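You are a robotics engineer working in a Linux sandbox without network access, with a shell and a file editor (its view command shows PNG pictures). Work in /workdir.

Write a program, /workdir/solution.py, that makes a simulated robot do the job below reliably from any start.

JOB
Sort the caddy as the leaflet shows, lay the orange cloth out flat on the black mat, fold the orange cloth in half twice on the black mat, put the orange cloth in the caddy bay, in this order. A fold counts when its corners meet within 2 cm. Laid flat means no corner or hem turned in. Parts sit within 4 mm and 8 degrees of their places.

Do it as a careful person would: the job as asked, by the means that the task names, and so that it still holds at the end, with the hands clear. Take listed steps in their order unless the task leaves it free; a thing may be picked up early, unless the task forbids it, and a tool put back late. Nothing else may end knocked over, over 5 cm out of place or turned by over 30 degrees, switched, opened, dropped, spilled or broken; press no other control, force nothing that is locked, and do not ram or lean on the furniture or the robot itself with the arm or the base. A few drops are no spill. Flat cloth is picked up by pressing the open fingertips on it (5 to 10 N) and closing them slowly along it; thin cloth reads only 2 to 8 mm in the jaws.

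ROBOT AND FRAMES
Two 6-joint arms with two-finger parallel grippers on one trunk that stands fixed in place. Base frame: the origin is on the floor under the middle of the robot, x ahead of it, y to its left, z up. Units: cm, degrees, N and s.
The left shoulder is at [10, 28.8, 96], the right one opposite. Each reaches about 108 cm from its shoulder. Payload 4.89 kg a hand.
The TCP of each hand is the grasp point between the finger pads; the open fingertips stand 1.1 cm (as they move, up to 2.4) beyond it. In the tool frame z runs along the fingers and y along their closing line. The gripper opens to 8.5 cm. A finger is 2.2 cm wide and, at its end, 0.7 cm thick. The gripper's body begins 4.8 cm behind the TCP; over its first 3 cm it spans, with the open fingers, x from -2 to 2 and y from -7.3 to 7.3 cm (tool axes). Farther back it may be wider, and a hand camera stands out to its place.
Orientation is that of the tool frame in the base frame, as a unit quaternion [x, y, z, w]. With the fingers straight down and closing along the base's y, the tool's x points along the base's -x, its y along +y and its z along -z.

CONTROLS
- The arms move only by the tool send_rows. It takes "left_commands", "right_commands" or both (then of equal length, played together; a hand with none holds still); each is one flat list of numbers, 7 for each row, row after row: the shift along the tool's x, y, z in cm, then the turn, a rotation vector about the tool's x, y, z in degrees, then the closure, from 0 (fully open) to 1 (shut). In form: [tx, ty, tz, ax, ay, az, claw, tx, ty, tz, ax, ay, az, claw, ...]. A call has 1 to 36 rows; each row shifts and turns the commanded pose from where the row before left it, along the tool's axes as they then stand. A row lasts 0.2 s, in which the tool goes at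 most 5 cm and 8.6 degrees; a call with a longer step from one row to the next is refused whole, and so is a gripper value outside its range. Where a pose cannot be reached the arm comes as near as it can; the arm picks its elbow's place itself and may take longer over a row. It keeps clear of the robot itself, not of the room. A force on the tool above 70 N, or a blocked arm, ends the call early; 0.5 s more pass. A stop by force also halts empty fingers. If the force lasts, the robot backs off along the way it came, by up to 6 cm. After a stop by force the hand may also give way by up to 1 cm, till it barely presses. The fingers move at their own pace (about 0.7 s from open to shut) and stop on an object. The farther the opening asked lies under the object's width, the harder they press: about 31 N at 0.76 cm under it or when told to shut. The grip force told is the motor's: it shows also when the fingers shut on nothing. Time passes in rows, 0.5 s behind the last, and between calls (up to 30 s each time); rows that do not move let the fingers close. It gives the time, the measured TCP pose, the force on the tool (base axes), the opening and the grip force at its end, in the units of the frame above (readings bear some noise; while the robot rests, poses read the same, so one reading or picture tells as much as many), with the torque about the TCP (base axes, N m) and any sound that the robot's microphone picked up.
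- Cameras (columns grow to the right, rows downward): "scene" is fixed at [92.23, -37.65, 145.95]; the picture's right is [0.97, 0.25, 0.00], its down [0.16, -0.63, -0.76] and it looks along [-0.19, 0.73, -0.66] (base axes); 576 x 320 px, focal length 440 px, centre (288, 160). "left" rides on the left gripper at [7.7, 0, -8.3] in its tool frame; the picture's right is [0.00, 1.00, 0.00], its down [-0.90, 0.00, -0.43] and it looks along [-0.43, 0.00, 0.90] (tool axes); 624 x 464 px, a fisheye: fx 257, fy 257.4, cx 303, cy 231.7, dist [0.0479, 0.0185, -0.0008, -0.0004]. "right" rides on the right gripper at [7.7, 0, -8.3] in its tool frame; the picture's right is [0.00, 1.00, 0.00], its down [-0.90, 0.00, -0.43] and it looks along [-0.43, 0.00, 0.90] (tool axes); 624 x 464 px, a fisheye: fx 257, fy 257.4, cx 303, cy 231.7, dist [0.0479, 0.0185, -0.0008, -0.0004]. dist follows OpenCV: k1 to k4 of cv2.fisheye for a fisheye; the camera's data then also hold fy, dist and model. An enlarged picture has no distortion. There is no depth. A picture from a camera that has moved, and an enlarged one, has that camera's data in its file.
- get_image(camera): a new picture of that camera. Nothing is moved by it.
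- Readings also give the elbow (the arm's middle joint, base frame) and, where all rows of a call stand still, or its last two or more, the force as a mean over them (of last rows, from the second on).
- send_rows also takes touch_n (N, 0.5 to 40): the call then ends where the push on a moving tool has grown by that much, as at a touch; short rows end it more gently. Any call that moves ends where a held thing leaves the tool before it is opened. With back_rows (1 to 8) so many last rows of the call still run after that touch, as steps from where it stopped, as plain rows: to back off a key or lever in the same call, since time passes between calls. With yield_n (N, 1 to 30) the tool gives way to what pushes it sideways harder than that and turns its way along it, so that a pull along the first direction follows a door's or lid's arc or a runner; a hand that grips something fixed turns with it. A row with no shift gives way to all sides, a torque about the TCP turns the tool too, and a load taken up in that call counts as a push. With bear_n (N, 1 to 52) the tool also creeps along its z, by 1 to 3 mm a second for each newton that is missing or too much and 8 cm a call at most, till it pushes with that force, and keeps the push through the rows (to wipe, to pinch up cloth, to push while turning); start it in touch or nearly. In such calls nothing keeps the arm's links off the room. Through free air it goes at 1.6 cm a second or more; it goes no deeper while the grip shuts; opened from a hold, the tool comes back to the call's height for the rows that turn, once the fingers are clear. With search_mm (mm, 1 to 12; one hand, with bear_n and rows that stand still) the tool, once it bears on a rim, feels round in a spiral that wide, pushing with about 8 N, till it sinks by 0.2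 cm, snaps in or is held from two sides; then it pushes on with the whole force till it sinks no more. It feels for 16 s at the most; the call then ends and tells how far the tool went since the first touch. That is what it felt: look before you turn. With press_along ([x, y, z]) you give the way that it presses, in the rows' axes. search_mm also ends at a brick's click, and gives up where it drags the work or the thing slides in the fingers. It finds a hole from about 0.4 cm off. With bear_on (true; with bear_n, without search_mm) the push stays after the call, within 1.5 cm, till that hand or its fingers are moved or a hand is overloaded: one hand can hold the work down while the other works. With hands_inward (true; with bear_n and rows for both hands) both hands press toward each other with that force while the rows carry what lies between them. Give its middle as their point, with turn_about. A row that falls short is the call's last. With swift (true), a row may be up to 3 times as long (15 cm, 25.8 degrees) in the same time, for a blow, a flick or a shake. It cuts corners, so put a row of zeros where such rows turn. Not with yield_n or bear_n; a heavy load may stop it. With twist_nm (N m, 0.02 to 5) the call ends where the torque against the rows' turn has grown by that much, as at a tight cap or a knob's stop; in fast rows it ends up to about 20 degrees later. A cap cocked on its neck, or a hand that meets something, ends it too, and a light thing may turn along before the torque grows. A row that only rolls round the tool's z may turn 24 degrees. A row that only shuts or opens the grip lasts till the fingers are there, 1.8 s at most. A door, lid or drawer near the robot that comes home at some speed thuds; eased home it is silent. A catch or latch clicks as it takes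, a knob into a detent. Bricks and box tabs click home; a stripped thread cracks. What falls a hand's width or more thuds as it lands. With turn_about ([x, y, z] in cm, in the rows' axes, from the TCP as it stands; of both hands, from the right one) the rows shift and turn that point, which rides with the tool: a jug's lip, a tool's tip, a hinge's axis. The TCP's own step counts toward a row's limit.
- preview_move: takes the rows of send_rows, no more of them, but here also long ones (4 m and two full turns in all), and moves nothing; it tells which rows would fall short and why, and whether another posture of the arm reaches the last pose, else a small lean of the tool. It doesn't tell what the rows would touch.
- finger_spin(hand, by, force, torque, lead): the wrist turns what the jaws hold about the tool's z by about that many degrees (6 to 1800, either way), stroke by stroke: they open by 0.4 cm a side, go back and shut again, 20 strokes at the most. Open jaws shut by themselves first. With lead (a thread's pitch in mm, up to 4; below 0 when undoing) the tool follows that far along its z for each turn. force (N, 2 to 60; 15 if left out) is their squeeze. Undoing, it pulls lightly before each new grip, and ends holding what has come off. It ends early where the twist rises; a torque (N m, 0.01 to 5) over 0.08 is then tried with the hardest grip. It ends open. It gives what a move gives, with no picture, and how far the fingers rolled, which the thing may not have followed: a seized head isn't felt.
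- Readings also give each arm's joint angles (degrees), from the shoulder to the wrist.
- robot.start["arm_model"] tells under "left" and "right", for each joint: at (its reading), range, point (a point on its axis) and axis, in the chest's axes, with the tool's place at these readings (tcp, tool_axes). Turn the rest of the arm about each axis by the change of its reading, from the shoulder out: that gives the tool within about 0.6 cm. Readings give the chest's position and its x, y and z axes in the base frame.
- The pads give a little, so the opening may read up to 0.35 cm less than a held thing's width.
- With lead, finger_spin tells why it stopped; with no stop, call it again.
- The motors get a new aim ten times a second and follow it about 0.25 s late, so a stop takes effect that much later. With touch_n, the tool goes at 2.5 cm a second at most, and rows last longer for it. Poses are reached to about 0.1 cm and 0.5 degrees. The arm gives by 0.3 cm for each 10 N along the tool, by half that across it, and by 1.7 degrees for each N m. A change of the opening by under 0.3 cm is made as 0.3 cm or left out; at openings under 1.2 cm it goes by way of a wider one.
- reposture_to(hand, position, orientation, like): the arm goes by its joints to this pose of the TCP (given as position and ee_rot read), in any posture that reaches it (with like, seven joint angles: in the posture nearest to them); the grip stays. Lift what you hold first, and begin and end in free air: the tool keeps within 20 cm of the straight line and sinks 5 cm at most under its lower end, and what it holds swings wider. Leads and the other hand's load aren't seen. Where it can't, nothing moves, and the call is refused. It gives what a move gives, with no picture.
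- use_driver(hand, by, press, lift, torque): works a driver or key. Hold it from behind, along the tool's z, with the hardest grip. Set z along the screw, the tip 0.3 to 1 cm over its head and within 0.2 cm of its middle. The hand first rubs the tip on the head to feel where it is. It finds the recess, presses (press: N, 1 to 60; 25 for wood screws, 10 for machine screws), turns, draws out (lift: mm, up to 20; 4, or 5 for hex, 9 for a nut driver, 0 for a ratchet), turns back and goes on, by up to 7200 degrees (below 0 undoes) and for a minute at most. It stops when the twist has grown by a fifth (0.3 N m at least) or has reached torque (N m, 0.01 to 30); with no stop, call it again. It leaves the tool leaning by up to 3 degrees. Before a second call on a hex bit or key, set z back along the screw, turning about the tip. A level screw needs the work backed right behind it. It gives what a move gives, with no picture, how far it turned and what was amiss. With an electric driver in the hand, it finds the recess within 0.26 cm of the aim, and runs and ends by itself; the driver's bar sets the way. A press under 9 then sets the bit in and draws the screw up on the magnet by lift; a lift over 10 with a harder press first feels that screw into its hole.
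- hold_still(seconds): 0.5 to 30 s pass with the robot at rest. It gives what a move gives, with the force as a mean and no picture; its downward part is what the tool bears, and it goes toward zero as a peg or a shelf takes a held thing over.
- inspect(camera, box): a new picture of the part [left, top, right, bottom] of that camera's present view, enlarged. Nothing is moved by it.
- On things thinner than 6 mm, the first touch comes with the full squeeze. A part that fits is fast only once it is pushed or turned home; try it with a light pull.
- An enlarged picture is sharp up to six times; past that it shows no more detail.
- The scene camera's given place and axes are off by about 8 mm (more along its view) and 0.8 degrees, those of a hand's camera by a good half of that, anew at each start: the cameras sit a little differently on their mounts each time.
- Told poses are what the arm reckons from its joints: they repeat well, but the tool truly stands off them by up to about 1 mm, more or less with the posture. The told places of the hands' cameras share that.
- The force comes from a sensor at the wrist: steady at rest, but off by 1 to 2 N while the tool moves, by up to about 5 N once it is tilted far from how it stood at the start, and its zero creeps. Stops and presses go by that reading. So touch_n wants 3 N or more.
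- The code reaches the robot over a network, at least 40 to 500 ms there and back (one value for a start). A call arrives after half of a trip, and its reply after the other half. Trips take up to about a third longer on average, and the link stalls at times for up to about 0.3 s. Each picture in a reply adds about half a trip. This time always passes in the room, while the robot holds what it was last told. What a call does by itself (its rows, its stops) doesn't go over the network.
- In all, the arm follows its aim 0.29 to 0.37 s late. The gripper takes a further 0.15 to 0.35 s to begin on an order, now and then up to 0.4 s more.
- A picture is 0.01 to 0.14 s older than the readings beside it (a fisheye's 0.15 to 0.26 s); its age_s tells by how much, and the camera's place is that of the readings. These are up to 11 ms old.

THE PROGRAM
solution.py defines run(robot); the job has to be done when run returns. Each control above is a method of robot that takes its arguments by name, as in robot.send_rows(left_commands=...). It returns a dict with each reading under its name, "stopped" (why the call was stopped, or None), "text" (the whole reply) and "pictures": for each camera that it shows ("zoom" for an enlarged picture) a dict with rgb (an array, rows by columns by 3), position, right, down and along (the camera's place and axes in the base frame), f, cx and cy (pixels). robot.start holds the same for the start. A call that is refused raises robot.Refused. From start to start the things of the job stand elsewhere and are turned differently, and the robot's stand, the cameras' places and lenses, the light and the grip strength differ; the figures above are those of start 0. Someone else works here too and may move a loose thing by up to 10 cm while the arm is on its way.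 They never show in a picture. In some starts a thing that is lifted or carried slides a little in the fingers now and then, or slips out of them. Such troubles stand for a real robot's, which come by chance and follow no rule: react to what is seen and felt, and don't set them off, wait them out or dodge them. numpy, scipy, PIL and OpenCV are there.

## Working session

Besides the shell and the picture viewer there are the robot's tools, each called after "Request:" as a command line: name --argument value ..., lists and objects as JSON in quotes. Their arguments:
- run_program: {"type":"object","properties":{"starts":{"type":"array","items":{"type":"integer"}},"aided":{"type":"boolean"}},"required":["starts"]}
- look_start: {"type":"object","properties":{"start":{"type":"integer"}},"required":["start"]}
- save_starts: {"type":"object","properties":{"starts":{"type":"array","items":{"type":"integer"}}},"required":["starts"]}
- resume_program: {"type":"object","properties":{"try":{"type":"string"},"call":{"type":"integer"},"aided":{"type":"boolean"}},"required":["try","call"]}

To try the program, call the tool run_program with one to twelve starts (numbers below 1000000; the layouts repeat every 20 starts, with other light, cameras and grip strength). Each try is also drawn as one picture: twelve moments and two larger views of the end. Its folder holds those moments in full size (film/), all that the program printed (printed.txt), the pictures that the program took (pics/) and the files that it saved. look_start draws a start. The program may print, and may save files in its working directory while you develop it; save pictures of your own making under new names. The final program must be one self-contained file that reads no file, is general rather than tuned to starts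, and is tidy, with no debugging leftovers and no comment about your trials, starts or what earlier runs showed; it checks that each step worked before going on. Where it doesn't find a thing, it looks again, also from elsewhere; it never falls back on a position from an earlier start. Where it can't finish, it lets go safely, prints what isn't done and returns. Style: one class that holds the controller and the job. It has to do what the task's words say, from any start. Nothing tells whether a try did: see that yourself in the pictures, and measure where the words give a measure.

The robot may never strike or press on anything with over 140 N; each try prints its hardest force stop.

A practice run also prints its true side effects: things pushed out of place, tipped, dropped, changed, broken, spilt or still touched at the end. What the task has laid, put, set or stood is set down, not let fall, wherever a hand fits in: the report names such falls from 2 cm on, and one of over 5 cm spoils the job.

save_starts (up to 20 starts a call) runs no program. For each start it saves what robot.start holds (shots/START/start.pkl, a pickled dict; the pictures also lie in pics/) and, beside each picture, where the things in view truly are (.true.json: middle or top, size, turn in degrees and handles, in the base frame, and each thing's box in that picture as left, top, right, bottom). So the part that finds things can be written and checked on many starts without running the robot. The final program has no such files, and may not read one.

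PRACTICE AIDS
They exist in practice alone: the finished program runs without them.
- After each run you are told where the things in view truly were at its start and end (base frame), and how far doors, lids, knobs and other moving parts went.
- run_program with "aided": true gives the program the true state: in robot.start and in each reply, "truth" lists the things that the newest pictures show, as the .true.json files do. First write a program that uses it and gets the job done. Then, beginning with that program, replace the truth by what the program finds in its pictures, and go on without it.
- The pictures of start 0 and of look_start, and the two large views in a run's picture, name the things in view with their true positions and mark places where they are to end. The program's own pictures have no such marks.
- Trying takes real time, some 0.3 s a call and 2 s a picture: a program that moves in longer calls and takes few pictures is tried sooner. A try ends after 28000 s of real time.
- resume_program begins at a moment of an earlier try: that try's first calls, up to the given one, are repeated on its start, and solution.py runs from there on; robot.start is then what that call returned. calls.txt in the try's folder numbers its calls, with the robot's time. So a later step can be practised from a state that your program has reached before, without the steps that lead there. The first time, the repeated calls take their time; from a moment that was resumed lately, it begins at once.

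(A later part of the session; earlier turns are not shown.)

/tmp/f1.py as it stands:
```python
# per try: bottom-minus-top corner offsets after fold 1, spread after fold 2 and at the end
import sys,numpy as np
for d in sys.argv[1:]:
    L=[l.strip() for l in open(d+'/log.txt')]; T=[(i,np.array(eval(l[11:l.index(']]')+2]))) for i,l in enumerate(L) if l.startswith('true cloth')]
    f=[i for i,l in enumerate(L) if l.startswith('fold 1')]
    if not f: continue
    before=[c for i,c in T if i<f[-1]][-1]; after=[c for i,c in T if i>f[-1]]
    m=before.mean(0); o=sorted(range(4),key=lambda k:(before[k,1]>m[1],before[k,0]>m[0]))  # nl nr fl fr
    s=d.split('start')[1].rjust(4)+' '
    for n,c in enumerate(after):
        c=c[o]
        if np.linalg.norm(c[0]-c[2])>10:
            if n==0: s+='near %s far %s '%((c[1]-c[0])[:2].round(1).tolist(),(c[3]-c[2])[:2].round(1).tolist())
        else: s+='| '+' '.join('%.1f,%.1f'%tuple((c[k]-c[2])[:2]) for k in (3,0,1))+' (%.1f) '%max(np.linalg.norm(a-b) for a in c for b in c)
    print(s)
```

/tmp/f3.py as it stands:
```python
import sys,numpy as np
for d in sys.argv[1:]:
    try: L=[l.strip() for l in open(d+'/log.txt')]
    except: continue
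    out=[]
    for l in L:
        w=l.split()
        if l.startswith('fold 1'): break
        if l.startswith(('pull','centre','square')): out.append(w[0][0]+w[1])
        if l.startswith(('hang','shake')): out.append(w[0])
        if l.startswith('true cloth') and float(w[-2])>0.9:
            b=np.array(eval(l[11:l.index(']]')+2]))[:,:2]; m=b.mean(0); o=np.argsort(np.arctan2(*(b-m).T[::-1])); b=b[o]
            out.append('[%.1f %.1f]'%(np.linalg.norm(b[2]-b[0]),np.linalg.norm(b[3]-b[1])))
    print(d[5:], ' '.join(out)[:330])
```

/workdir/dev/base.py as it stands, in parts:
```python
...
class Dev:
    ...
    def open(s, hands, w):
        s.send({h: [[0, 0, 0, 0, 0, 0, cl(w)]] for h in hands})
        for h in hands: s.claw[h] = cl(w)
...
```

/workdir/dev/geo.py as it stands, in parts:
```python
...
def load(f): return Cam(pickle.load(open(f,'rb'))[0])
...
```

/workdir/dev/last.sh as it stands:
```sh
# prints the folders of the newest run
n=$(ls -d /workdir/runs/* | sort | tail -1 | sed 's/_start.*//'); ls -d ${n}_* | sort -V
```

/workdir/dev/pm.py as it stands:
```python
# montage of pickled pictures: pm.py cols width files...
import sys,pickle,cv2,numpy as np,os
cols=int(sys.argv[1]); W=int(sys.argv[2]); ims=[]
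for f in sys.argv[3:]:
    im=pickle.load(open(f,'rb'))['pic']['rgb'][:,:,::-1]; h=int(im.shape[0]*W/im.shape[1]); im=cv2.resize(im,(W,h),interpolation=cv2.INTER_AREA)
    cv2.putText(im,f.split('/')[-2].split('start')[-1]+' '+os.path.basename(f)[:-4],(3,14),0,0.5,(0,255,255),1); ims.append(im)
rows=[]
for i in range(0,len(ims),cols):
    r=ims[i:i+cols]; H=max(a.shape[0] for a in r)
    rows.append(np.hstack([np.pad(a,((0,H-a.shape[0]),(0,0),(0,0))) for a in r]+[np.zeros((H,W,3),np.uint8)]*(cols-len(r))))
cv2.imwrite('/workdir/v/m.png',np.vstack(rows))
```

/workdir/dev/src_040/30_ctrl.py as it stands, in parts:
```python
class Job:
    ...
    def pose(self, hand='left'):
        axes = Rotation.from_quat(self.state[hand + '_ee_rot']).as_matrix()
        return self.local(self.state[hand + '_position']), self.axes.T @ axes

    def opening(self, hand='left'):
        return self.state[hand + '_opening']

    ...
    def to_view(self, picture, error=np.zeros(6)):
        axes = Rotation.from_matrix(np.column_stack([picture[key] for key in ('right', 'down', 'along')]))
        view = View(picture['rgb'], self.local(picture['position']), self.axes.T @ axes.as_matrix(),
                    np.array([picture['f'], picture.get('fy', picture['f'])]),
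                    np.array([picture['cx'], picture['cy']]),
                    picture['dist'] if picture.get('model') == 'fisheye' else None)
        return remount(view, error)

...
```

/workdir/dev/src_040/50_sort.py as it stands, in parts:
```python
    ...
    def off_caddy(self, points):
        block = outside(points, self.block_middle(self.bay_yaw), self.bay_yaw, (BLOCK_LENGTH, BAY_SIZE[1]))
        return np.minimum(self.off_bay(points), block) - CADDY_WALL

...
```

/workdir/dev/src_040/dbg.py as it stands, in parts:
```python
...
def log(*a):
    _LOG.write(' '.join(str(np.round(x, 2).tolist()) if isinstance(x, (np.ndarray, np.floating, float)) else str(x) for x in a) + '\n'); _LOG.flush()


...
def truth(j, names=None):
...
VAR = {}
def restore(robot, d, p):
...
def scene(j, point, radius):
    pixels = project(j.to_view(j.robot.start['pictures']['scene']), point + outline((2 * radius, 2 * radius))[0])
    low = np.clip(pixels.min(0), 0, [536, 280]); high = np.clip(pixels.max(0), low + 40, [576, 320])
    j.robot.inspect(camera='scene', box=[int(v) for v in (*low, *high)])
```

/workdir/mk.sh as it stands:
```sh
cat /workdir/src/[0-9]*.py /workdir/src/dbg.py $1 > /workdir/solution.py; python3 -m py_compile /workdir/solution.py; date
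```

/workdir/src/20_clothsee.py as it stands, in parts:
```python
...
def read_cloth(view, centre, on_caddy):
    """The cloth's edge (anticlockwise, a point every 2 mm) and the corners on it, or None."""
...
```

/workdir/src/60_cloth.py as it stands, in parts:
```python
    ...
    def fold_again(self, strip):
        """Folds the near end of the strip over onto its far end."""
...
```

Request:
run_program --starts '[32,33,34,35,36,37,38,39,40,41]' --aided true

```text
start 32: the program ran to its end; ended at 774 s after 363 calls; force stops 0; side effects: none; picture: runs/043_start32/film.png
truly, at the start (base frame, cm): blue guitar polish bottle middle [83.8, 27.0, 79.1], turned -45.0 degrees; yellow fretboard oil bottle middle [88.5, 22.3, 78.6], turned -45.0 degrees; green string cleaner bottle middle [77.4, 25.2, 78.1], turned -45.0 degrees; white nut lubricant bottle middle [86.8, 15.9, 77.6], turned -45.0 degrees; red wax pot middle [75.7, 18.9, 76.5], turned -45.0 degrees; purple coarse fret eraser middle [80.4, 14.2, 76.7], turned -45.0 degrees; pink fine fret eraser middle [82.1, 20.6, 76.7], turned -45.0 degrees; orange cloth middle [96.6, 35.7, 75.6], its own corners [[96.6, 45.8, 74.1], [87.1, 35.0, 74.1], [99.2, 26.5, 74.1], [108.1, 36.4, 74.2]], 32% lying open; black mat top [66.5, 44.6, 74.2], turned -45.0 degrees; caddy bay top [82.1, 20.6, 74.7], turned -45.0 degrees; care kit caddy middle [86.3, 16.3, 75.3], turned -45.0 degrees
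truly, at the end (base frame, cm): blue guitar polish bottle middle [95.6, 16.4, 79.1], turned -45.0 degrees; yellow fretboard oil bottle middle [100.0, 12.0, 78.6], turned -44.0 degrees; green string cleaner bottle middle [91.9, 12.5, 78.1], turned -45.0 degrees; white nut lubricant bottle middle [96.8, 8.7, 77.6], turned -45.0 degrees; red wax pot middle [87.0, 7.7, 76.5], turned -45.0 degrees; purple coarse fret eraser middle [93.7, 5.7, 76.7], turned -46.0 degrees; pink fine fret eraser middle [90.7, 2.5, 76.7], turned -45.0 degrees; orange cloth middle [82.4, 20.3, 75.1], its own corners [[82.7, 10.6, 75.1], [83.1, 11.4, 75.7], [82.5, 11.2, 74.8], [82.9, 11.3, 74.9]], 28% lying open; black mat top [66.5, 44.6, 74.2], turned -45.0 degrees; caddy bay top [82.1, 20.6, 74.7], turned -45.0 degrees; care kit caddy middle [86.3, 16.3, 75.3], turned -45.0 degrees
The caddy is sorted, and the folded cloth lies in its bay.

start 33: the program ran to its end; ended at 647 s after 339 calls; force stops 0; side effects: none; picture: runs/043_start33/film.png
truly, at the start (base frame, cm): blue guitar polish bottle middle [83.8, 27.0, 79.1], turned -45.0 degrees; yellow fretboard oil bottle middle [88.5, 22.3, 78.6], turned -45.0 degrees; green string cleaner bottle middle [77.4, 25.2, 78.1], turned -45.0 degrees; white nut lubricant bottle middle [86.8, 15.9, 77.6], turned -45.0 degrees; red wax pot middle [75.7, 18.9, 76.5], turned -45.0 degrees; purple coarse fret eraser middle [80.4, 14.2, 76.7], turned -45.0 degrees; pink fine fret eraser middle [82.1, 20.6, 76.7], turned -45.0 degrees; orange cloth middle [96.6, 35.7, 75.6], its own corners [[96.6, 45.8, 74.1], [87.1, 35.0, 74.1], [99.2, 26.5, 74.1], [108.1, 36.4, 74.2]], 32% lying open; black mat top [66.5, 44.6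, 74.2], turned -45.0 degrees; caddy bay top [82.1, 20.6, 74.7], turned -45.0 degrees
truly, at the end (base frame, cm): blue guitar polish bottle middle [95.7, 16.4, 79.1], turned -45.0 degrees; yellow fretboard oil bottle middle [100.0, 12.0, 78.6], turned -45.0 degrees; green string cleaner bottle middle [91.7, 12.5, 78.1], turned -45.0 degrees; white nut lubricant bottle middle [96.7, 8.7, 77.6], turned -45.0 degrees; red wax pot middle [87.0, 7.7, 76.5], turned -45.0 degrees; purple coarse fret eraser middle [93.6, 5.6, 76.7], turned -45.0 degrees; pink fine fret eraser middle [90.6, 2.4, 76.7], turned -45.0 degrees; orange cloth middle [82.7, 20.6, 75.1], its own corners [[82.3, 10.9, 75.0], [82.8, 11.5, 75.6], [81.8, 11.5, 74.8], [82.1, 11.5, 74.9]], 28% lying open; black mat top [66.5, 44.6, 74.2], turned -45.0 degrees; caddy bay top [82.1, 20.6, 74.7], turned -45.0 degrees; care kit caddy middle [86.3, 16.3, 75.3], turned -45.0 degrees
The caddy is sorted, and the folded cloth lies in its bay.

start 34: the program ran to its end; ended at 927 s after 412 calls; force stops 0; side effects: none; picture: runs/043_start34/film.png
truly, at the start (base frame, cm): blue guitar polish bottle middle [83.8, 27.0, 79.1], turned -45.0 degrees; yellow fretboard oil bottle middle [88.5, 22.3, 78.6], turned -45.0 degrees; green string cleaner bottle middle [77.4, 25.2, 78.1], turned -45.0 degrees; white nut lubricant bottle middle [86.8, 15.9, 77.6], turned -45.0 degrees; red wax pot middle [75.7, 18.9, 76.5], turned -45.0 degrees; purple coarse fret eraser middle [80.4, 14.2, 76.7], turned -45.0 degrees; pink fine fret eraser middle [82.1, 20.6, 76.7], turned -45.0 degrees; orange cloth middle [96.6, 35.7, 75.6], its own corners [[96.6, 45.8, 74.1], [87.1, 35.0, 74.1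], [99.2, 26.5, 74.1], [108.1, 36.4, 74.2]], 32% lying open; black mat top [66.5, 44.6, 74.2], turned -45.0 degrees; caddy bay top [82.1, 20.6, 74.7], turned -45.0 degrees
truly, at the end (base frame, cm): blue guitar polish bottle middle [95.6, 16.4, 79.1], turned -45.0 degrees; yellow fretboard oil bottle middle [99.9, 11.9, 78.6], turned -45.0 degrees; green string cleaner bottle middle [91.7, 12.5, 78.1], turned -45.0 degrees; white nut lubricant bottle middle [96.7, 8.7, 77.6], turned -45.0 degrees; red wax pot middle [86.9, 7.7, 76.5], turned -45.0 degrees; purple coarse fret eraser middle [93.7, 5.6, 76.7], turned -45.0 degrees; pink fine fret eraser middle [90.5, 2.5, 76.7], turned -45.0 degrees; orange cloth middle [82.6, 20.5, 75.3], its own corners [[81.7, 10.9, 75.0], [82.8, 12.1, 75.7], [81.5, 11.2, 74.8], [82.0, 11.4, 74.9]], 27% lying open; black mat top [66.5, 44.6, 74.2], turned -45.0 degrees; caddy bay top [82.1, 20.6, 74.7], turned -45.0 degrees; care kit caddy middle [86.3, 16.3, 75.3], turned -45.0 degrees
The caddy is sorted, and the folded cloth lies in its bay.

start 35: the program ran to its end; ended at 650 s after 370 calls; force stops 0; side effects: none; picture: runs/043_start35/film.png
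truly, at the start (base frame, cm): blue guitar polish bottle middle [83.8, 27.0, 79.1], turned -45.0 degrees; yellow fretboard oil bottle middle [88.5, 22.3, 78.6], turned -45.0 degrees; green string cleaner bottle middle [77.4, 25.2, 78.1], turned -45.0 degrees; white nut lubricant bottle middle [86.8, 15.9, 77.6], turned -45.0 degrees; red wax pot middle [75.7, 18.9, 76.5], turned -45.0 degrees; purple coarse fret eraser middle [80.4, 14.2, 76.7], turned -45.0 degrees; pink fine fret eraser middle [82.1, 20.6, 76.7], turned -45.0 degrees; orange cloth middle [96.6, 35.7, 75.6], its own corners [[96.6, 45.8, 74.1], [87.1, 35.0, 74.1], [99.2, 26.5, 74.1], [108.1, 36.4, 74.2]], 32% lying open; black mat top [66.5, 44.6, 74.2], turned -45.0 degrees; caddy bay top [82.1, 20.6, 74.7], turned -45.0 degrees
truly, at the end (base frame, cm): blue guitar polish bottle middle [95.6, 16.4, 79.1], turned -45.0 degrees; yellow fretboard oil bottle middle [100.0, 12.0, 78.6], turned -45.0 degrees; green string cleaner bottle middle [91.8, 12.5, 78.1], turned -42.0 degrees; white nut lubricant bottle middle [96.7, 8.6, 77.6], turned -45.0 degrees; red wax pot middle [87.0, 7.7, 76.5], turned -45.0 degrees; purple coarse fret eraser middle [93.7, 5.5, 76.7], turned -45.0 degrees; pink fine fret eraser middle [90.6, 2.4, 76.7], turned -45.0 degrees; orange cloth middle [82.6, 20.4, 75.2], its own corners [[81.9, 10.3, 74.8], [82.4, 11.2, 75.3], [82.5, 11.4, 74.8], [83.5, 11.8, 74.9]], 27% lying open; black mat top [66.5, 44.6, 74.2], turned -45.0 degrees; caddy bay top [82.1, 20.6, 74.7], turned -45.0 degrees; care kit caddy middle [86.3, 16.3, 75.3], turned -45.0 degrees
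The caddy is sorted, and the folded cloth lies in its bay.

start 36: the program ran to its end; ended at 674 s after 355 calls; force stops 0; side effects: none; picture: runs/043_start36/film.png
truly, at the start (base frame, cm): blue guitar polish bottle middle [83.8, 27.0, 79.1], turned -45.0 degrees; yellow fretboard oil bottle middle [88.5, 22.3, 78.6], turned -45.0 degrees; green string cleaner bottle middle [77.4, 25.2, 78.1], turned -45.0 degrees; white nut lubricant bottle middle [86.8, 15.9, 77.6], turned -45.0 degrees; red wax pot middle [75.7, 18.9, 76.5], turned -45.0 degrees; purple coarse fret eraser middle [80.4, 14.2, 76.7], turned -45.0 degrees; pink fine fret eraser middle [82.1, 20.6, 76.7], turned -45.0 degrees; orange cloth middle [96.6, 35.7, 75.6], its own corners [[96.6, 45.8, 74.1], [87.1, 35.0, 74.1], [99.2, 26.5, 74.1], [108.1, 36.4, 74.2]], 32% lying open; black mat top [66.5, 44.6, 74.2], turned -45.0 degrees; caddy bay top [82.1, 20.6, 74.7], turned -45.0 degrees; care kit caddy middle [86.3, 16.3, 75.3], turned -45.0 degrees
truly, at the end (base frame, cm): blue guitar polish bottle middle [95.6, 16.3, 79.1], turned -45.0 degrees; yellow fretboard oil bottle middle [100.0, 11.9, 78.6], turned -45.0 degrees; green string cleaner bottle middle [91.8, 12.6, 78.1], turned -45.0 degrees; white nut lubricant bottle middle [96.7, 8.8, 77.6], turned -44.0 degrees; red wax pot middle [87.0, 7.7, 76.5], turned -45.0 degrees; purple coarse fret eraser middle [93.7, 5.6, 76.7], turned -45.0 degrees; pink fine fret eraser middle [90.6, 2.3, 76.7], turned -45.0 degrees; orange cloth middle [82.7, 20.6, 75.1], its own corners [[81.4, 10.8, 74.9], [81.9, 11.4, 75.8], [80.9, 11.7, 74.8], [81.4, 11.8, 74.9]], 27% lying open; black mat top [66.5, 44.6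, 74.2], turned -45.0 degrees; caddy bay top [82.1, 20.6, 74.7], turned -45.0 degrees; care kit caddy middle [86.3, 16.3, 75.3], turned -45.0 degrees
The caddy is sorted, and the folded cloth lies in its bay.

start 37: the program ran to its end; ended at 674 s after 346 calls; force stops 0; side effects: none; picture: runs/043_start37/film.png
truly, at the start (base frame, cm): blue guitar polish bottle middle [83.8, 27.0, 79.1], turned -45.0 degrees; yellow fretboard oil bottle middle [88.5, 22.3, 78.6], turned -45.0 degrees; green string cleaner bottle middle [77.4, 25.2, 78.1], turned -45.0 degrees; white nut lubricant bottle middle [86.8, 15.9, 77.6], turned -45.0 degrees; red wax pot middle [75.7, 18.9, 76.5], turned -45.0 degrees; purple coarse fret eraser middle [80.4, 14.2, 76.7], turned -45.0 degrees; pink fine fret eraser middle [82.1, 20.6, 76.7], turned -45.0 degrees; orange cloth middle [96.6, 35.7, 75.6], its own corners [[96.6, 45.8, 74.1], [87.1, 35.0, 74.1], [99.2, 26.5, 74.1], [108.1, 36.4, 74.2]], 32% lying open; black mat top [66.5, 44.6, 74.2], turned -45.0 degrees; caddy bay top [82.1, 20.6, 74.7], turned -45.0 degrees
truly, at the end (base frame, cm): blue guitar polish bottle middle [95.7, 16.3, 79.1], turned -45.0 degrees; yellow fretboard oil bottle middle [100.0, 12.0, 78.6], turned -45.0 degrees; green string cleaner bottle middle [91.8, 12.5, 78.1], turned -45.0 degrees; white nut lubricant bottle middle [96.7, 8.6, 77.6], turned -45.0 degrees; red wax pot middle [87.1, 7.7, 76.5], turned -45.0 degrees; purple coarse fret eraser middle [93.7, 5.7, 76.7], turned -45.0 degrees; pink fine fret eraser middle [90.5, 2.4, 76.7], turned -45.0 degrees; orange cloth middle [82.4, 20.1, 75.2], its own corners [[82.5, 10.2, 74.9], [83.3, 11.2,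 75.7], [82.3, 10.9, 74.8], [83.2, 11.3, 74.9]], 27% lying open; black mat top [66.5, 44.6, 74.2], turned -45.0 degrees; caddy bay top [82.1, 20.6, 74.7], turned -45.0 degrees; care kit caddy middle [86.3, 16.3, 75.3], turned -45.0 degrees
The caddy is sorted, and the folded cloth lies in its bay.

start 38: the program ran to its end; ended at 681 s after 341 calls; force stops 0; side effects: none; picture: runs/043_start38/film.png
truly, at the start (base frame, cm): blue guitar polish bottle middle [83.8, 27.0, 79.1], turned -45.0 degrees; yellow fretboard oil bottle middle [88.5, 22.3, 78.6], turned -45.0 degrees; green string cleaner bottle middle [77.4, 25.2, 78.1], turned -45.0 degrees; white nut lubricant bottle middle [86.8, 15.9, 77.6], turned -45.0 degrees; red wax pot middle [75.7, 18.9, 76.5], turned -45.0 degrees; purple coarse fret eraser middle [80.4, 14.2, 76.7], turned -45.0 degrees; pink fine fret eraser middle [82.1, 20.6, 76.7], turned -45.0 degrees; orange cloth middle [96.6, 35.7, 75.6], its own corners [[96.6, 45.8, 74.1], [87.1, 35.0, 74.1], [99.2, 26.5, 74.1], [108.1, 36.4, 74.2]], 32% lying open; black mat top [66.5, 44.6, 74.2], turned -45.0 degrees; caddy bay top [82.1, 20.6, 74.7], turned -45.0 degrees
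truly, at the end (base frame, cm): blue guitar polish bottle middle [95.6, 16.4, 79.1], turned -45.0 degrees; yellow fretboard oil bottle middle [100.0, 11.9, 78.6], turned -45.0 degrees; green string cleaner bottle middle [91.9, 12.4, 78.1], turned -45.0 degrees; white nut lubricant bottle middle [96.7, 8.7, 77.6], turned -45.0 degrees; red wax pot middle [87.0, 7.7, 76.5], turned -45.0 degrees; purple coarse fret eraser middle [93.7, 5.6, 76.7], turned -45.0 degrees; pink fine fret eraser middle [90.5, 2.5, 76.7], turned -45.0 degrees; orange cloth middle [82.7, 20.3, 75.2], its own corners [[81.9, 10.6, 75.0], [82.1, 11.4, 75.3], [81.8, 11.2, 74.8], [82.1, 11.1, 74.9]], 28% lying open; black mat top [66.5, 44.6, 74.2], turned -45.0 degrees; caddy bay top [82.1, 20.6, 74.7], turned -45.0 degrees; care kit caddy middle [86.3, 16.3, 75.3], turned -45.0 degrees
The caddy is sorted, and the folded cloth lies in its bay.

start 39: the program ran to its end; ended at 1819 s after 760 calls; force stops 1, the hardest at 70 N; side effects: none; picture: runs/043_start39/film.png
truly, at the start (base frame, cm): blue guitar polish bottle middle [83.8, 27.0, 79.1], turned -45.0 degrees; yellow fretboard oil bottle middle [88.5, 22.3, 78.6], turned -45.0 degrees; green string cleaner bottle middle [77.4, 25.2, 78.1], turned -45.0 degrees; white nut lubricant bottle middle [86.8, 15.9, 77.6], turned -45.0 degrees; red wax pot middle [75.7, 18.9, 76.5], turned -45.0 degrees; purple coarse fret eraser middle [80.4, 14.2, 76.7], turned -45.0 degrees; pink fine fret eraser middle [82.1, 20.6, 76.7], turned -45.0 degrees; orange cloth middle [96.6, 35.7, 75.6], its own corners [[96.6, 45.8, 74.1], [87.1, 35.0, 74.1], [99.2, 26.5, 74.1], [108.1, 36.4, 74.2]], 32% lying open;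 black mat top [66.5, 44.6, 74.2], turned -45.0 degrees; caddy bay top [82.1, 20.6, 74.7], turned -45.0 degrees
truly, at the end (base frame, cm): blue guitar polish bottle middle [95.6, 16.4, 79.1], turned -45.0 degrees; yellow fretboard oil bottle middle [100.0, 12.0, 78.6], turned -37.0 degrees; green string cleaner bottle middle [91.7, 12.5, 78.1], turned -44.0 degrees; white nut lubricant bottle middle [96.7, 8.7, 77.6], turned -45.0 degrees; red wax pot middle [87.0, 7.7, 76.5], turned -45.0 degrees; purple coarse fret eraser middle [93.7, 5.5, 76.7], turned -45.0 degrees; pink fine fret eraser middle [90.6, 2.5, 76.7], turned -45.0 degrees; orange cloth middle [74.5, 55.5, 75.1], its own corners [[68.1, 67.6, 74.9], [67.6, 68.8, 74.5], [87.5, 49.1, 74.7], [82.0, 50.9, 74.4]], 38% lying open; black mat top [66.5, 44.6, 74.2], turned -45.0 degrees; caddy bay top [82.1, 20.6, 74.7], turned -45.0 degrees; leaflet middle [103.4, 59.6, 87.3], turned -43.0 degrees
Stopped: the cloth would not lie flat. Not done: lay the cloth flat, fold the cloth twice, put the cloth in the bay.

start 40: the program ran to its end; ended at 756 s after 351 calls; force stops 0; side effects: none; picture: runs/043_start40/film.png
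truly, at the start (base frame, cm): blue guitar polish bottle middle [83.8, 27.0, 79.1], turned -45.0 degrees; yellow fretboard oil bottle middle [88.5, 22.3, 78.6], turned -45.0 degrees; green string cleaner bottle middle [77.4, 25.2, 78.1], turned -45.0 degrees; white nut lubricant bottle middle [86.8, 15.9, 77.6], turned -45.0 degrees; red wax pot middle [75.7, 18.9, 76.5], turned -45.0 degrees; purple coarse fret eraser middle [80.4, 14.2, 76.7], turned -45.0 degrees; pink fine fret eraser middle [82.1, 20.6, 76.7], turned -45.0 degrees; orange cloth middle [96.6, 35.7, 75.6], its own corners [[96.6, 45.8, 74.1], [87.1, 35.0, 74.1], [99.2, 26.5, 74.1], [108.1, 36.4, 74.2]], 32% lying open; black mat top [66.5, 44.6, 74.2], turned -45.0 degrees; caddy bay top [82.1, 20.6, 74.7], turned -45.0 degrees; care kit caddy middle [86.3, 16.3, 75.3], turned -45.0 degrees
truly, at the end (base frame, cm): blue guitar polish bottle middle [95.8, 16.4, 79.1], turned -45.0 degrees; yellow fretboard oil bottle middle [100.1, 12.1, 78.6], turned -45.0 degrees; green string cleaner bottle middle [91.8, 12.6, 78.1], turned -45.0 degrees; white nut lubricant bottle middle [96.7, 8.6, 77.6], turned -45.0 degrees; red wax pot middle [87.0, 7.8, 76.5], turned -44.0 degrees; purple coarse fret eraser middle [93.7, 5.7, 76.7], turned -45.0 degrees; pink fine fret eraser middle [90.6, 2.4, 76.7], turned -45.0 degrees; orange cloth middle [82.5, 20.4, 75.1], its own corners [[82.9, 10.7, 75.0], [83.4, 11.5, 75.6], [82.3, 11.3, 74.8], [82.7, 11.3, 74.9]], 27% lying open; black mat top [66.5, 44.6, 74.2], turned -45.0 degrees; caddy bay top [82.1, 20.6, 74.7], turned -45.0 degrees; care kit caddy middle [86.3, 16.3, 75.3], turned -45.0 degrees
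The caddy is sorted, and the folded cloth lies in its bay.

start 41: the program ran to its end; ended at 461 s after 264 calls; force stops 0; side effects: none; picture: runs/043_start41/film.png
truly, at the start (base frame, cm): blue guitar polish bottle middle [83.8, 27.0, 79.1], turned -45.0 degrees; yellow fretboard oil bottle middle [88.5, 22.3, 78.6], turned -45.0 degrees; green string cleaner bottle middle [77.4, 25.2, 78.1], turned -45.0 degrees; white nut lubricant bottle middle [86.8, 15.9, 77.6], turned -45.0 degrees; red wax pot middle [75.7, 18.9, 76.5], turned -45.0 degrees; purple coarse fret eraser middle [80.4, 14.2, 76.7], turned -45.0 degrees; pink fine fret eraser middle [82.1, 20.6, 76.7], turned -45.0 degrees; orange cloth middle [96.6, 35.7, 75.6], its own corners [[96.6, 45.8, 74.1], [87.1, 35.0, 74.1], [99.2, 26.5, 74.1], [108.1, 36.4, 74.2]], 32% lying open; black mat top [66.5, 44.6, 74.2], turned -45.0 degrees; caddy bay top [82.1, 20.6, 74.7], turned -45.0 degrees; care kit caddy middle [86.3, 16.3, 75.3], turned -45.0 degrees
truly, at the end (base frame, cm): blue guitar polish bottle middle [95.7, 16.5, 79.1], turned -45.0 degrees; yellow fretboard oil bottle middle [100.0, 12.0, 78.6], turned -38.0 degrees; green string cleaner bottle middle [77.4, 25.2, 78.1], turned -45.0 degrees; white nut lubricant bottle middle [88.8, 24.4, 75.6], turned 75.0 degrees; red wax pot middle [75.7, 18.9, 76.5], turned -45.0 degrees; purple coarse fret eraser middle [80.4, 14.2, 76.7], turned -45.0 degrees; pink fine fret eraser middle [82.1, 20.6, 76.7], turned -45.0 degrees; orange cloth middle [96.6, 35.7, 75.6], its own corners [[96.6, 45.8, 74.1], [87.1, 35.0, 74.1], [99.2, 26.5, 74.1], [108.1, 36.4, 74.2]], 32% lying open; black mat top [66.5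, 44.6, 74.2], turned -45.0 degrees; caddy bay top [82.1, 20.6, 74.7], turned -45.0 degrees; care kit caddy middle [86.3, 16.3, 75.3], turned -45.0 degrees
Stopped: the white bottle could not be put into its hole. Not done: sort the caddy, lay the cloth flat, fold the cloth twice, put the cloth in the bay.
```

```bash
cd /workdir; D=$(sh dev/last.sh); python3 /tmp/f1.py $D; python3 /tmp/sum.py $D | cut -c1-520; for d in $D; do grep -hE "shear|in bay|released|edge grip" $d/log.txt | tr '\n' ' '; echo; done
```

```text
  32 near [0.6, 0.5] far [0.2, 0.7] | 0.1,0.6 -0.3,1.2 0.2,0.5 (1.4) | -0.1,-0.2 0.3,-0.9 -0.1,-0.5 (1.1) | -0.2,-0.4 0.4,-0.7 0.1,0.2 (1.1) 
  33 near [0.4, 0.4] far [0.1, 0.4] | 0.2,0.3 -0.5,0.3 -0.1,-0.1 (0.9) | -0.1,-0.3 0.7,-0.3 0.6,-0.1 (1.7) | -0.3,-0.3 0.5,-0.3 0.5,0.4 (1.3) 
  34 near [0.8, 1.0] far [0.2, 0.9] | 0.2,0.7 -0.1,1.1 0.7,0.0 (1.5) | -0.2,-0.5 0.3,-1.0 0.0,0.0 (2.0) | -0.2,-0.5 0.1,-0.6 0.1,1.0 (1.8) 
  35 near [0.6, 1.2] far [0.2, 1.0] | 0.3,1.0 -0.1,3.5 0.5,2.4 (3.5) | -0.3,-1.1 0.0,-2.9 -0.3,-2.4 (3.3) | -0.4,-1.0 0.0,-2.2 -0.3,-1.2 (2.2) 
  36 near [0.5, 0.5] far [0.1, 0.4] | 0.2,0.3 -0.6,0.9 -0.2,0.3 (1.1) | -0.3,-0.2 0.6,-0.7 0.5,-0.5 (1.4) | -0.3,-0.2 0.6,-0.7 0.5,-0.5 (1.4) | -0.2,-0.3 0.8,-0.5 0.5,-0.8 (1.8) | -0.3,-0.4 0.7,-0.7 0.6,0.1 (1.4) 
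  37 near [0.6, 0.8] far [0.2, 0.8] | 0.1,1.0 -0.2,2.4 0.3,1.4 (2.4) | -0.1,-0.8 0.4,-1.6 -0.2,-1.6 (2.4) | -0.3,-1.0 0.3,-1.3 0.1,0.0 (1.5) 
  38 near [0.7, 0.3] far [0.1, 0.3] | 0.2,0.2 0.0,0.8 0.7,0.4 (1.1) | -0.1,-0.3 0.3,-0.6 -0.3,-0.6 (1.1) | -0.3,-0.1 0.2,-0.5 -0.2,0.2 (0.9) 
  39 near [0.5, 0.8] far [0.2, 0.6] 
  40 near [0.4, 0.6] far [0.1, 0.5] | 0.2,0.3 -0.4,0.7 0.0,0.0 (1.1) | -0.2,-0.2 0.5,-0.7 0.0,-0.4 (1.3) | -0.3,-0.3 0.5,-0.3 0.3,0.7 (1.4) 
32: y b w g r p down-0.06,0:2.07 down-0.2,0:2.11 down0.08,0:0.09 p down-0.06,0:2.09 down-0.2,0:2.08 down0.08,0:0.09 | A0.31 flank | A0.47 sweep | A0.78 pull1 | A0.8 pull3 | A1.0 c1 | A1.01 P0.32/0.29 | A0.51(m0.8) [13.82x27.6 b1.01] | A0.5(m1.1) o2.12 E0.23 | A0.26(m1.4) [13.83x13.72 b0.63] | A0.24(m1.1) o2.61 E0.43 | A0.25(m1.1) [13.56x13.58 b0.61] DONE
33: y b w g r p p | A0.31 flank | A0.45 sweep | A0.77 pull1 | A0.82 pull3 | A1.0 c1 | A1.01 P0.28/0.28 | A0.51(m0.9) [13.84x27.59 b0.96] | A0.5(m1.2) o2.12 E0.24 | A0.26(m0.9) [13.86x13.75 b0.72] | A0.25(m1.7) o2.47 E0.48 | A0.25(m1.3) [13.57x13.7 b0.58] DONE
34: y b w g r p p | A0.31 flank | A0.44 sweep | A0.74 pull1 | A0.75 pull3 | A0.98 pull2 | A0.88 pull1 | A0.94 pull2 | A0.88 hang #301 STOP stopped in row 3 (right hand): the held thing left the tool; the comma P0.0/0.29 P0.19 | A0.8 pull3 | A0.98 pull1 | A0.98 c3 | A0.99 P0.24/0.29 | A0.51(m1.3) [13.7x27.36 b1.43] | A0.49(m1.4) o2.0 E0.24 | A0.25(m1.5) [13.65x13.74 b0.76] | A0.24(m2.0) o2.46 E0.51 | A0.25(m1.8) [13.27x13.81 b0.62] DONE
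35: y b w g down-0.06,0:1.94 down-0.2,0:0.4 r p down-0.06,0:2.1 down-0.2,0:2.08 down0.08,0:0.12 p | A0.32 flank | A0.47 sweep | A0.76 pull1 | A0.76 pull3 | A1.0 pull2 | A0.93 pull1 | A0.98 c3 | A0.98 P0.28/0.28 | A0.51(m1.4) [13.81x27.5 b1.4] | A0.5(m1.1) o2.07 E0.24 | A0.27(m3.5) [13.79x14.42 b0.94] | A0.26(m3.3) o2.89 E0.48 | A0.25(m2.2) [13.5x13.74 b0.73] DONE
36: y b w g r p p | A0.31 flank | A0.46 sweep | A0.74 pull1 | A0.74 pull3 | A1.0 c1 | A1.01 P0.28/0.28 | A0.51(m0.8) [13.82x27.55 b0.98] | A0.5(m1.0) o2.1 E0.24 | A0.26(m1.1) [13.95x13.76 b0.61] | A0.26(m1.4) o1.77 | A0.26(m1.4) [13.97x13.63 b0.72] | A0.25(m1.8) o2.57 E0.43 | A0.25(m1.4) [13.69x13.55 b0.49] DONE
37: y b w g r p p | A0.31 flank | A0.5 sweep | A0.79 pull2 | A0.93 pull0 | A0.93 pull3 | A0.99 c1 | A1.0 P0.28/0.28 | A0.51(m1.1) [13.84x27.64 b1.03] | A0.5(m1.1) o2.15 E0.28 | A0.26(m2.4) [13.77x13.94 b0.93] | A0.25(m2.4) o2.66 E0.47 | A0.25(m1.5) [13.57x13.51 b0.56] DONE
38: y b w g r p p | A0.31 flank | A0.45 sweep | A0.77 pull1 | A0.89 pull3 | A1.0 c1 | A1.01 P0.26/0.23 | A0.51(m0.9) [13.83x27.69 b1.05] | A0.5(m1.2) o2.15 E0.23 | A0.26(m1.1) [13.74x13.79 b0.63] | A0.25(m1.1) o2.68 E0.56 | A0.25(m0.9) [13.45x13.72 b0.75] DONE
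39: y b w g r p p p #226 STOP stopped in row 6 (left hand): the held thing left the tool; the comman p | A0.31 flank | A0.46 sweep | A0.75 pull2 | A0.89 pull0 | A0.93 pull3 | A0.98 pull1 | A1.02 c3 | A1.02 P0.28/0.28 | A0.52(m1.0) [14.04x27.7 b1.17] | A0.45(m1.2) o2.03 | A0.46(m1.2) [13.91x25.13 b2.35] pull3 | A0.51(m0.8) pull1 | A0.52(m0.9) pull2 | A0.52(m0.9) pull0 | A0.51(m0.9) hang P0.28/0.28 | A0.42(m1.8) pull0 | A0.41(m1.9) pull2 | A0.46(m1.8) pull1 | A0.51(m1.5) pull3 | A0.51(m1.5) pull1 | A0.5(m1.5) pull0 |
40: y b w g r p down-0.06,0:2.12 down-0.2,0:2.14 down0.08,0:0.1 p | A0.31 flank | A0.44 sweep | A0.75 pull1 | A0.74 pull3 | A1.0 c1 | A1.01 P0.33/0.23 | A0.51(m0.8) [13.84x27.59 b1.11] | A0.5(m1.0) o2.12 E0.26 | A0.26(m1.1) [13.88x13.67 b0.7] | A0.25(m1.3) o2.56 E0.49 | A0.25(m1.4) [13.58x13.62 b0.55] DONE
41: y #46 STOP stopped in row 8 (left hand): the held thing left the tool; the comman y b w #127 STOP stopped in row 7 (left hand): the held thing left the tool; the comman w w w w RuntimeError: the white bottle could not be put into its hole
  shear 0.75   edge grip 0.23 [-1.0, -0.2, 1.2]   released [0.3, 1.3, 2.7]   edge grip 0.43 [-0.7, -0.5, 2.9]   in bay [-0.8, -0.8, -0.8]   released [-1.3, -1.0, -0.9] 
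  shear 0.24   edge grip 0.24 [1.2, 0.7, 1.5]   released [-0.9, 0.2, -1.7]   edge grip 0.48 [1.3, 1.5, 5.2]   in bay [0.8, 0.6, 0.1]   released [0.7, 0.2, -0.5] 
  shear 1.28   edge grip 0.24 [-1.3, -0.4, 1.4]   released [-1.1, -0.5, 0.1]   edge grip 0.51 [-0.1, 1.0, 8.5]   in bay [-0.1, 0.1, 0.8]   released [-0.4, -1.1, 0.1] 
  shear 1.53   edge grip 0.24 [-2.9, -1.4, 1.3]   released [-0.1, 0.0, 0.4]   edge grip 0.48 [-2.5, -0.6, 7.2]   in bay [-2.3, -1.1, 5.9]   released [-2.7, -0.9, 0.6] 
  shear 0.34   edge grip 0.24 [-2.0, 2.4, -2.0]   released [-0.6, 0.5, 1.9]   edge grip 0.43 [-0.6, 2.8, 7.3]   in bay [-0.9, 0.6, -1.8]   released [-1.2, 0.4, -2.3] 
  shear 1.13   edge grip 0.28 [3.2, 0.5, 0.1]   released [-0.9, 0.0, 1.1]   edge grip 0.47 [3.8, 0.4, 9.1]   in bay [2.4, -0.4, 2.8]   released [2.1, -0.2, -1.4] 
  shear 0.34   edge grip 0.23 [2.3, -4.4, 1.6]   released [-1.9, 1.0, -2.8]   edge grip 0.56 [2.7, -1.4, 8.5]   in bay [1.8, -3.1, 0.3]   released [1.8, -3.1, -0.1] 
  shear 0.83 
  shear 0.36   edge grip 0.26 [0.2, 0.3, 4.0]   released [-1.8, 0.6, -3.2]   edge grip 0.49 [0.6, 0.9, 5.5]   in bay [0.2, -0.6, 3.0]   released [0.3, -1.0, 2.6] 
```

```bash
cd /workdir; for s in 35 37 39; do awk '/shear/{f=1} f' runs/043_start$s/log.txt | head -22 | cut -c1-150 | grep -vE "fold 1|pinch"; echo; done; python3 /tmp/f3.py runs/043_start3[4579]
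```

```text
  shear 1.53
  #319 pic p053 left
     true cloth [[-0.8, -15.2, 0.6], [-0.2, -14.0, 0.4], [-1.6, 13.8, 0.4], [-1.8, 12.8, 0.5]] 0.52 1.5
     cloth area 0.51 [5.66, 0.06, 0.15] corners [-0.7, -15.4]:0.3 [13.6, -13.5]:0.4 [12.1, 15.1]:0.4 [-1.7, 13.9]:0.5 t 523.5 wall 4436
state 1 [5.66, 0.2, 0.0] [-0.05, 1.0, 0.0] 13.81 27.5 1.4
strip [5.66, 0.2, 0.0] [-0.05, 1.0, 0.0] 13.81 27.5 1.4 [[-15.1, 13.99], [-13.89, 14.48]]
  #327 pic p054 left
     true cloth [[-1.5, -22.9, -1.4], [-0.9, -22.0, -1.1], [-1.0, 5.4, 0.4], [-1.2, 4.4, 0.5]] 0.52 1.5
     cloth area 0.5 [5.67, -8.27, 0.15] corners [12.3, -22.7]:0.4 [12.6, 6.3]:0.4 [-1.2, 5.6]:0.7 [-1.1, -22.6]:0.5 t 544.5 wall 4479
overhang 2.07 [5.68, -8.27, 0.0] [0.0, 1.0, 0.0] 13.75 27.12 0.87
  edge grip 0.24 [-2.9, -1.4, 1.3]
  fold 2 0.24
  released [-0.1, 0.0, 0.4]
  #339 pic p055 left
     true cloth [[-1.6, 5.5, 0.4], [-1.0, 4.4, 0.8], [-1.2, 3.0, 0.4], [-1.5, 2.0, 0.5]] 0.28 2.1
     cloth area 0.27 [5.69, -2.56, 0.15] corners [-1.5, -10.1]:0.4 [13.1, -9.6]:0.4 [12.4, 4.8]:0.4 [-1.6, 5.5]:0.5 t 577.2 wall 4574
state 2 [5.81, -2.62, 0.0] [-0.01, 1.0, 0.0] 13.79 14.42 0.94
  #342 pic p056 left
bay again [-0.02, -0.03, 0.0] 0.82

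  shear 1.13
  #295 pic p052 left
     true cloth [[-1.6, -16.1, 0.7], [-1.0, -15.3, 0.3], [-2.8, 12.4, 0.3], [-3.0, 11.6, 0.4]] 0.52 1.4
     cloth area 0.51 [4.72, -1.0, 0.15] corners [-1.5, -16.3]:0.2 [12.7, -14.4]:0.3 [10.7, 14.3]:0.3 [-2.9, 12.4]:0.4 t 537.3 wall 4405
state 1 [4.73, -0.91, 0.0] [-0.07, 1.0, 0.0] 13.84 27.64 1.03
strip [4.73, -0.91, 0.0] [-0.07, 1.0, 0.0] 13.84 27.64 1.03 [[-14.8, 13.63], [-13.96, 14.57]]
  #303 pic p053 left
     true cloth [[-2.3, -22.9, -0.7], [-1.7, -22.0, -1.0], [-1.7, 5.5, 0.3], [-1.9, 4.6, 0.4]] 0.53 1.4
     cloth area 0.5 [4.89, -8.2, 0.15] corners [11.8, -22.3]:0.4 [11.9, 6.5]:0.3 [-1.9, 5.5]:0.5 [-2.2, -22.6]:0.4 t 560.1 wall 4452
overhang 2.15 [4.87, -8.14, 0.0] [0.0, 1.0, 0.0] 13.84 27.24 0.88
  edge grip 0.28 [3.2, 0.5, 0.1]
  fold 2 0.25
  released [-0.9, 0.0, 1.1]
  #315 pic p054 left
     true cloth [[-2.1, 6.1, 0.3], [-1.6, 5.1, 0.7], [-1.8, 4.7, 0.3], [-1.9, 3.7, 0.5]] 0.27 2.6
     cloth area 0.26 [4.93, -1.79, 0.15] corners [12.1, -8.5]:0.4 [11.8, 5.3]:0.4 [-2.2, 6.2]:0.6 [-2.3, -8.6]:0.4 t 595.1 wall 4549
state 2 [5.06, -1.89, 0.0] [0.01, 1.0, 0.0] 13.77 13.94 0.93
  #318 pic p055 left
bay again [-0.03, 0.02, 0.0] 0.82

  shear 0.83
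  #361 pic p067 left
     true cloth [[-2.0, -15.9, 0.4], [-1.5, -15.1, 0.2], [-1.1, 12.8, 0.2], [-1.3, 12.2, 0.3]] 0.53 1.3
     cloth area 0.52 [5.41, -1.35, 0.15] corners [12.5, -15.4]:0.3 [12.7, 13.5]:0.3 [-1.3, 12.9]:0.4 [-2.0, -16.3]:0.4 t 747.3 wall 4789
state 1 [5.43, -1.23, 0.0] [0.01, 1.0, 0.0] 14.04 27.7 1.17
strip [5.43, -1.23, 0.0] [0.01, 1.0, 0.0] 14.04 27.7 1.17 [[-14.94, 13.92], [-13.94, 14.53]]
  #369 pic p068 left
     true cloth [[-2.0, -22.7, -0.9], [-1.4, -21.7, -1.2], [-1.3, 5.8, 0.2], [-1.4, 5.1, 0.3]] 0.53 1.4
     cloth area 0.45 [5.15, -6.54, 0.15] corners [12.3, -17.1]:0.2 [12.4, 6.7]:0.3 [-1.6, 5.9]:0.4 [-1.5, -20.3]:0.7 t 764.1 wall 4828
overhang 2.03 [5.27, -6.83, 0.0] [0.0, 1.0, 0.0] 13.97 24.9 2.14
  #372 pic p069 left
     true cloth [[-2.0, -22.7, -0.9], [-1.4, -21.7, -1.2], [-1.3, 5.8, 0.2], [-1.4, 5.1, 0.3]] 0.53 1.4
     cloth area 0.46 [5.15, -6.67, 0.15] corners [-1.4, -20.3]:0.5 [8.4, -19.3]:2.6 [12.3, -17.1]:0.5 [12.4, 6.6]:0.3 [-1.5, 5.8]:0.4 t 767.9 wall 483
state 2 [5.26, -6.96, 0.0] [0.0, 1.0, 0.0] 13.91 25.13 2.35
pull 3 [-1.5, 5.81, 0.15] 10.96
  #380 pic p070 left
     true cloth [[-13.2, -10.4, 0.4], [-12.8, -9.7, 0.2], [-16.5, 18.2, 0.2], [-16.5, 17.5, 0.3]] 0.53 1.3
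     cloth area 0.51 [-8.16, 4.93, 0.15] corners [-13.2, -10.9]:0.4 [0.7, -8.0]:0.3 [-2.9, 20.8]:0.7 [-16.0, 17.9]:0.4 t 786.4 wall 4883
pull 1 [0.69, -8.02, 0.15] 11.24

043_start34 p1 p3 [39.9 38.2] p2 p1 [40.5 36.8] p2 [40.3 35.2] hang p3 [40.0 37.0] p1 [39.8 37.9] c3 [40.0 38.1]
043_start35 p1 p3 [38.4 38.5] p2 [40.5 36.2] p1 [40.5 37.6] c3 [40.4 37.9]
043_start37 p2 [39.5 32.5] p0 [40.1 32.5] p3 [40.2 37.6] c1 [40.2 38.4]
043_start39 p2 p0 [40.0 32.2] p3 [40.1 37.3] p1 [40.1 38.6] c3 [40.2 38.8]
```

```bash
cd /workdir; cat > /tmp/run6.py <<'E'


def snap(j, tag):
    p = j.pose()[0]
    scene(j, np.array([6, -6, 0]), 18); log('snap', tag, j.opening(), p); truth(j, ['cloth'])


def seen(j, d, p, c):
    D = _pk.load(open('/workdir/runs/%s/%s.pkl' % (d, p), 'rb'))
    view = j.to_view(D['pic'], j.mount_error); view = view._replace(rgb=np.clip(view.rgb * j.gains, 0, 255).astype(np.uint8))
    return read_cloth(view, np.array(c), lambda p: j.off_caddy(p) < 1)


def run(robot):
    try:
        d = '043_start35'
        j = restore(robot, d, 'p054')
        j.overhang = lambda box, by: seen(j, d, 'p054', [5, -8, .15])
        move = j.move
        def spy_move(*way, **k):
            if len(way) != 6: return move(*way, **k)
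            snap(j, 'before')
            if VAR.get('steps'):
                for w in way: r = move(w, **k); snap(j, '')
            else:
                r = move(*way, **k); snap(j, '')
            return r
        j.move = spy_move
        j.fold_again(seen(j, d, 'p053', [5, 0, .15]))
        snap(j, 'end')
    except Exception:
        log(_tb.format_exc()[-600:])
E
sh mk.sh /tmp/run6.py; sed -n 325,340p runs/043_start35/calls.txt | cut -c1-150; python3 dev/pm.py 3 620 runs/043_start35/p05[45].pkl runs/043_start39/p068.pkl
```

```text
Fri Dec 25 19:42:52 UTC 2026
325 543.6 s send_rows
326 544.5 s send_rows
327 544.5 s inspect
328 550.9 s send_rows
329 554.8 s send_rows
330 556.4 s send_rows
331 557.6 s send_rows
332 559.0 s send_rows
333 564.9 s send_rows
334 566.4 s send_rows
335 567.3 s send_rows
336 570.2 s send_rows
337 576.3 s send_rows
338 577.2 s send_rows
339 577.3 s inspect
340 580.0 s send_rows
```

Request:
resume_program --try "043_start35" --call 327 --aided true

```text
start 35: the program ran to its end; ended at 571 s after 12 calls; force stops 0; side effects: none; picture: runs/044_start35/film.png
truly, at the start (base frame, cm): blue guitar polish bottle middle [83.8, 27.0, 79.1], turned -45.0 degrees; yellow fretboard oil bottle middle [88.5, 22.3, 78.6], turned -45.0 degrees; green string cleaner bottle middle [77.4, 25.2, 78.1], turned -45.0 degrees; white nut lubricant bottle middle [86.8, 15.9, 77.6], turned -45.0 degrees; red wax pot middle [75.7, 18.9, 76.5], turned -45.0 degrees; purple coarse fret eraser middle [80.4, 14.2, 76.7], turned -45.0 degrees; pink fine fret eraser middle [82.1, 20.6, 76.7], turned -45.0 degrees; orange cloth middle [96.6, 35.7, 75.6], its own corners [[96.6, 45.8, 74.1], [87.1, 35.0, 74.1], [99.2, 26.5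, 74.1], [108.1, 36.4, 74.2]], 32% lying open; black mat top [66.5, 44.6, 74.2], turned -45.0 degrees; caddy bay top [82.1, 20.6, 74.7], turned -45.0 degrees
truly, at the end (base frame, cm): blue guitar polish bottle middle [95.6, 16.4, 79.1], turned -45.0 degrees; yellow fretboard oil bottle middle [100.0, 12.0, 78.6], turned -45.0 degrees; green string cleaner bottle middle [91.8, 12.5, 78.1], turned -42.0 degrees; white nut lubricant bottle middle [96.7, 8.6, 77.6], turned -45.0 degrees; red wax pot middle [87.0, 7.7, 76.5], turned -45.0 degrees; purple coarse fret eraser middle [93.7, 5.5, 76.7], turned -45.0 degrees; pink fine fret eraser middle [90.6, 2.4, 76.7], turned -45.0 degrees; orange cloth middle [69.1, 39.5, 74.7], its own corners [[69.6, 49.4, 74.4], [69.4, 48.3, 75.0], [69.1, 48.9, 74.3], [68.2, 48.3, 74.4]], 27% lying open; black mat top [66.5, 44.6, 74.2], turned -45.0 degrees; caddy bay top [82.1, 20.6, 74.7], turned -45.0 degrees; leaflet middle [104.4, 60.4, 87.3], turned -47.0 degrees; care kit caddy middle [86.3, 16.3, 75.3], turned -45.0 degrees
```

```bash
cd /workdir; grep -v "pic p" $(sh dev/last.sh)/log.txt | cut -c1-130
```

```text
strip [5.67, 0.22, 0.0] [-0.05, 1.0, 0.0] 13.83 27.49 1.4 [[-15.09, 13.92], [-14.01, 14.35]]
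  edge grip 0.28 [-1.5, 0.0, 8.5]
snap before 0.28 [4.42, -22.86, 0.95]
     true cloth [[-1.4, -23.2, -0.5], [-0.4, -22.4, -0.7], [-1.2, 4.4, 0.4], [-1.4, 3.3, 0.5]] 0.51 1.3
snap  0.24 [4.65, 4.43, 2.98]
     true cloth [[-1.3, 5.1, 1.9], [-0.5, 4.0, 2.2], [-1.2, 4.6, 0.5], [-1.5, 3.4, 0.5]] 0.26 2.6
  fold 2 0.24
  released [0.3, -0.9, 2.0]
snap end 1.96 [4.74, 7.98, 16.83]
     true cloth [[-1.2, 5.6, 0.5], [-0.6, 4.6, 1.1], [-1.2, 4.9, 0.4], [-1.5, 3.8, 0.5]] 0.27 2.6
```

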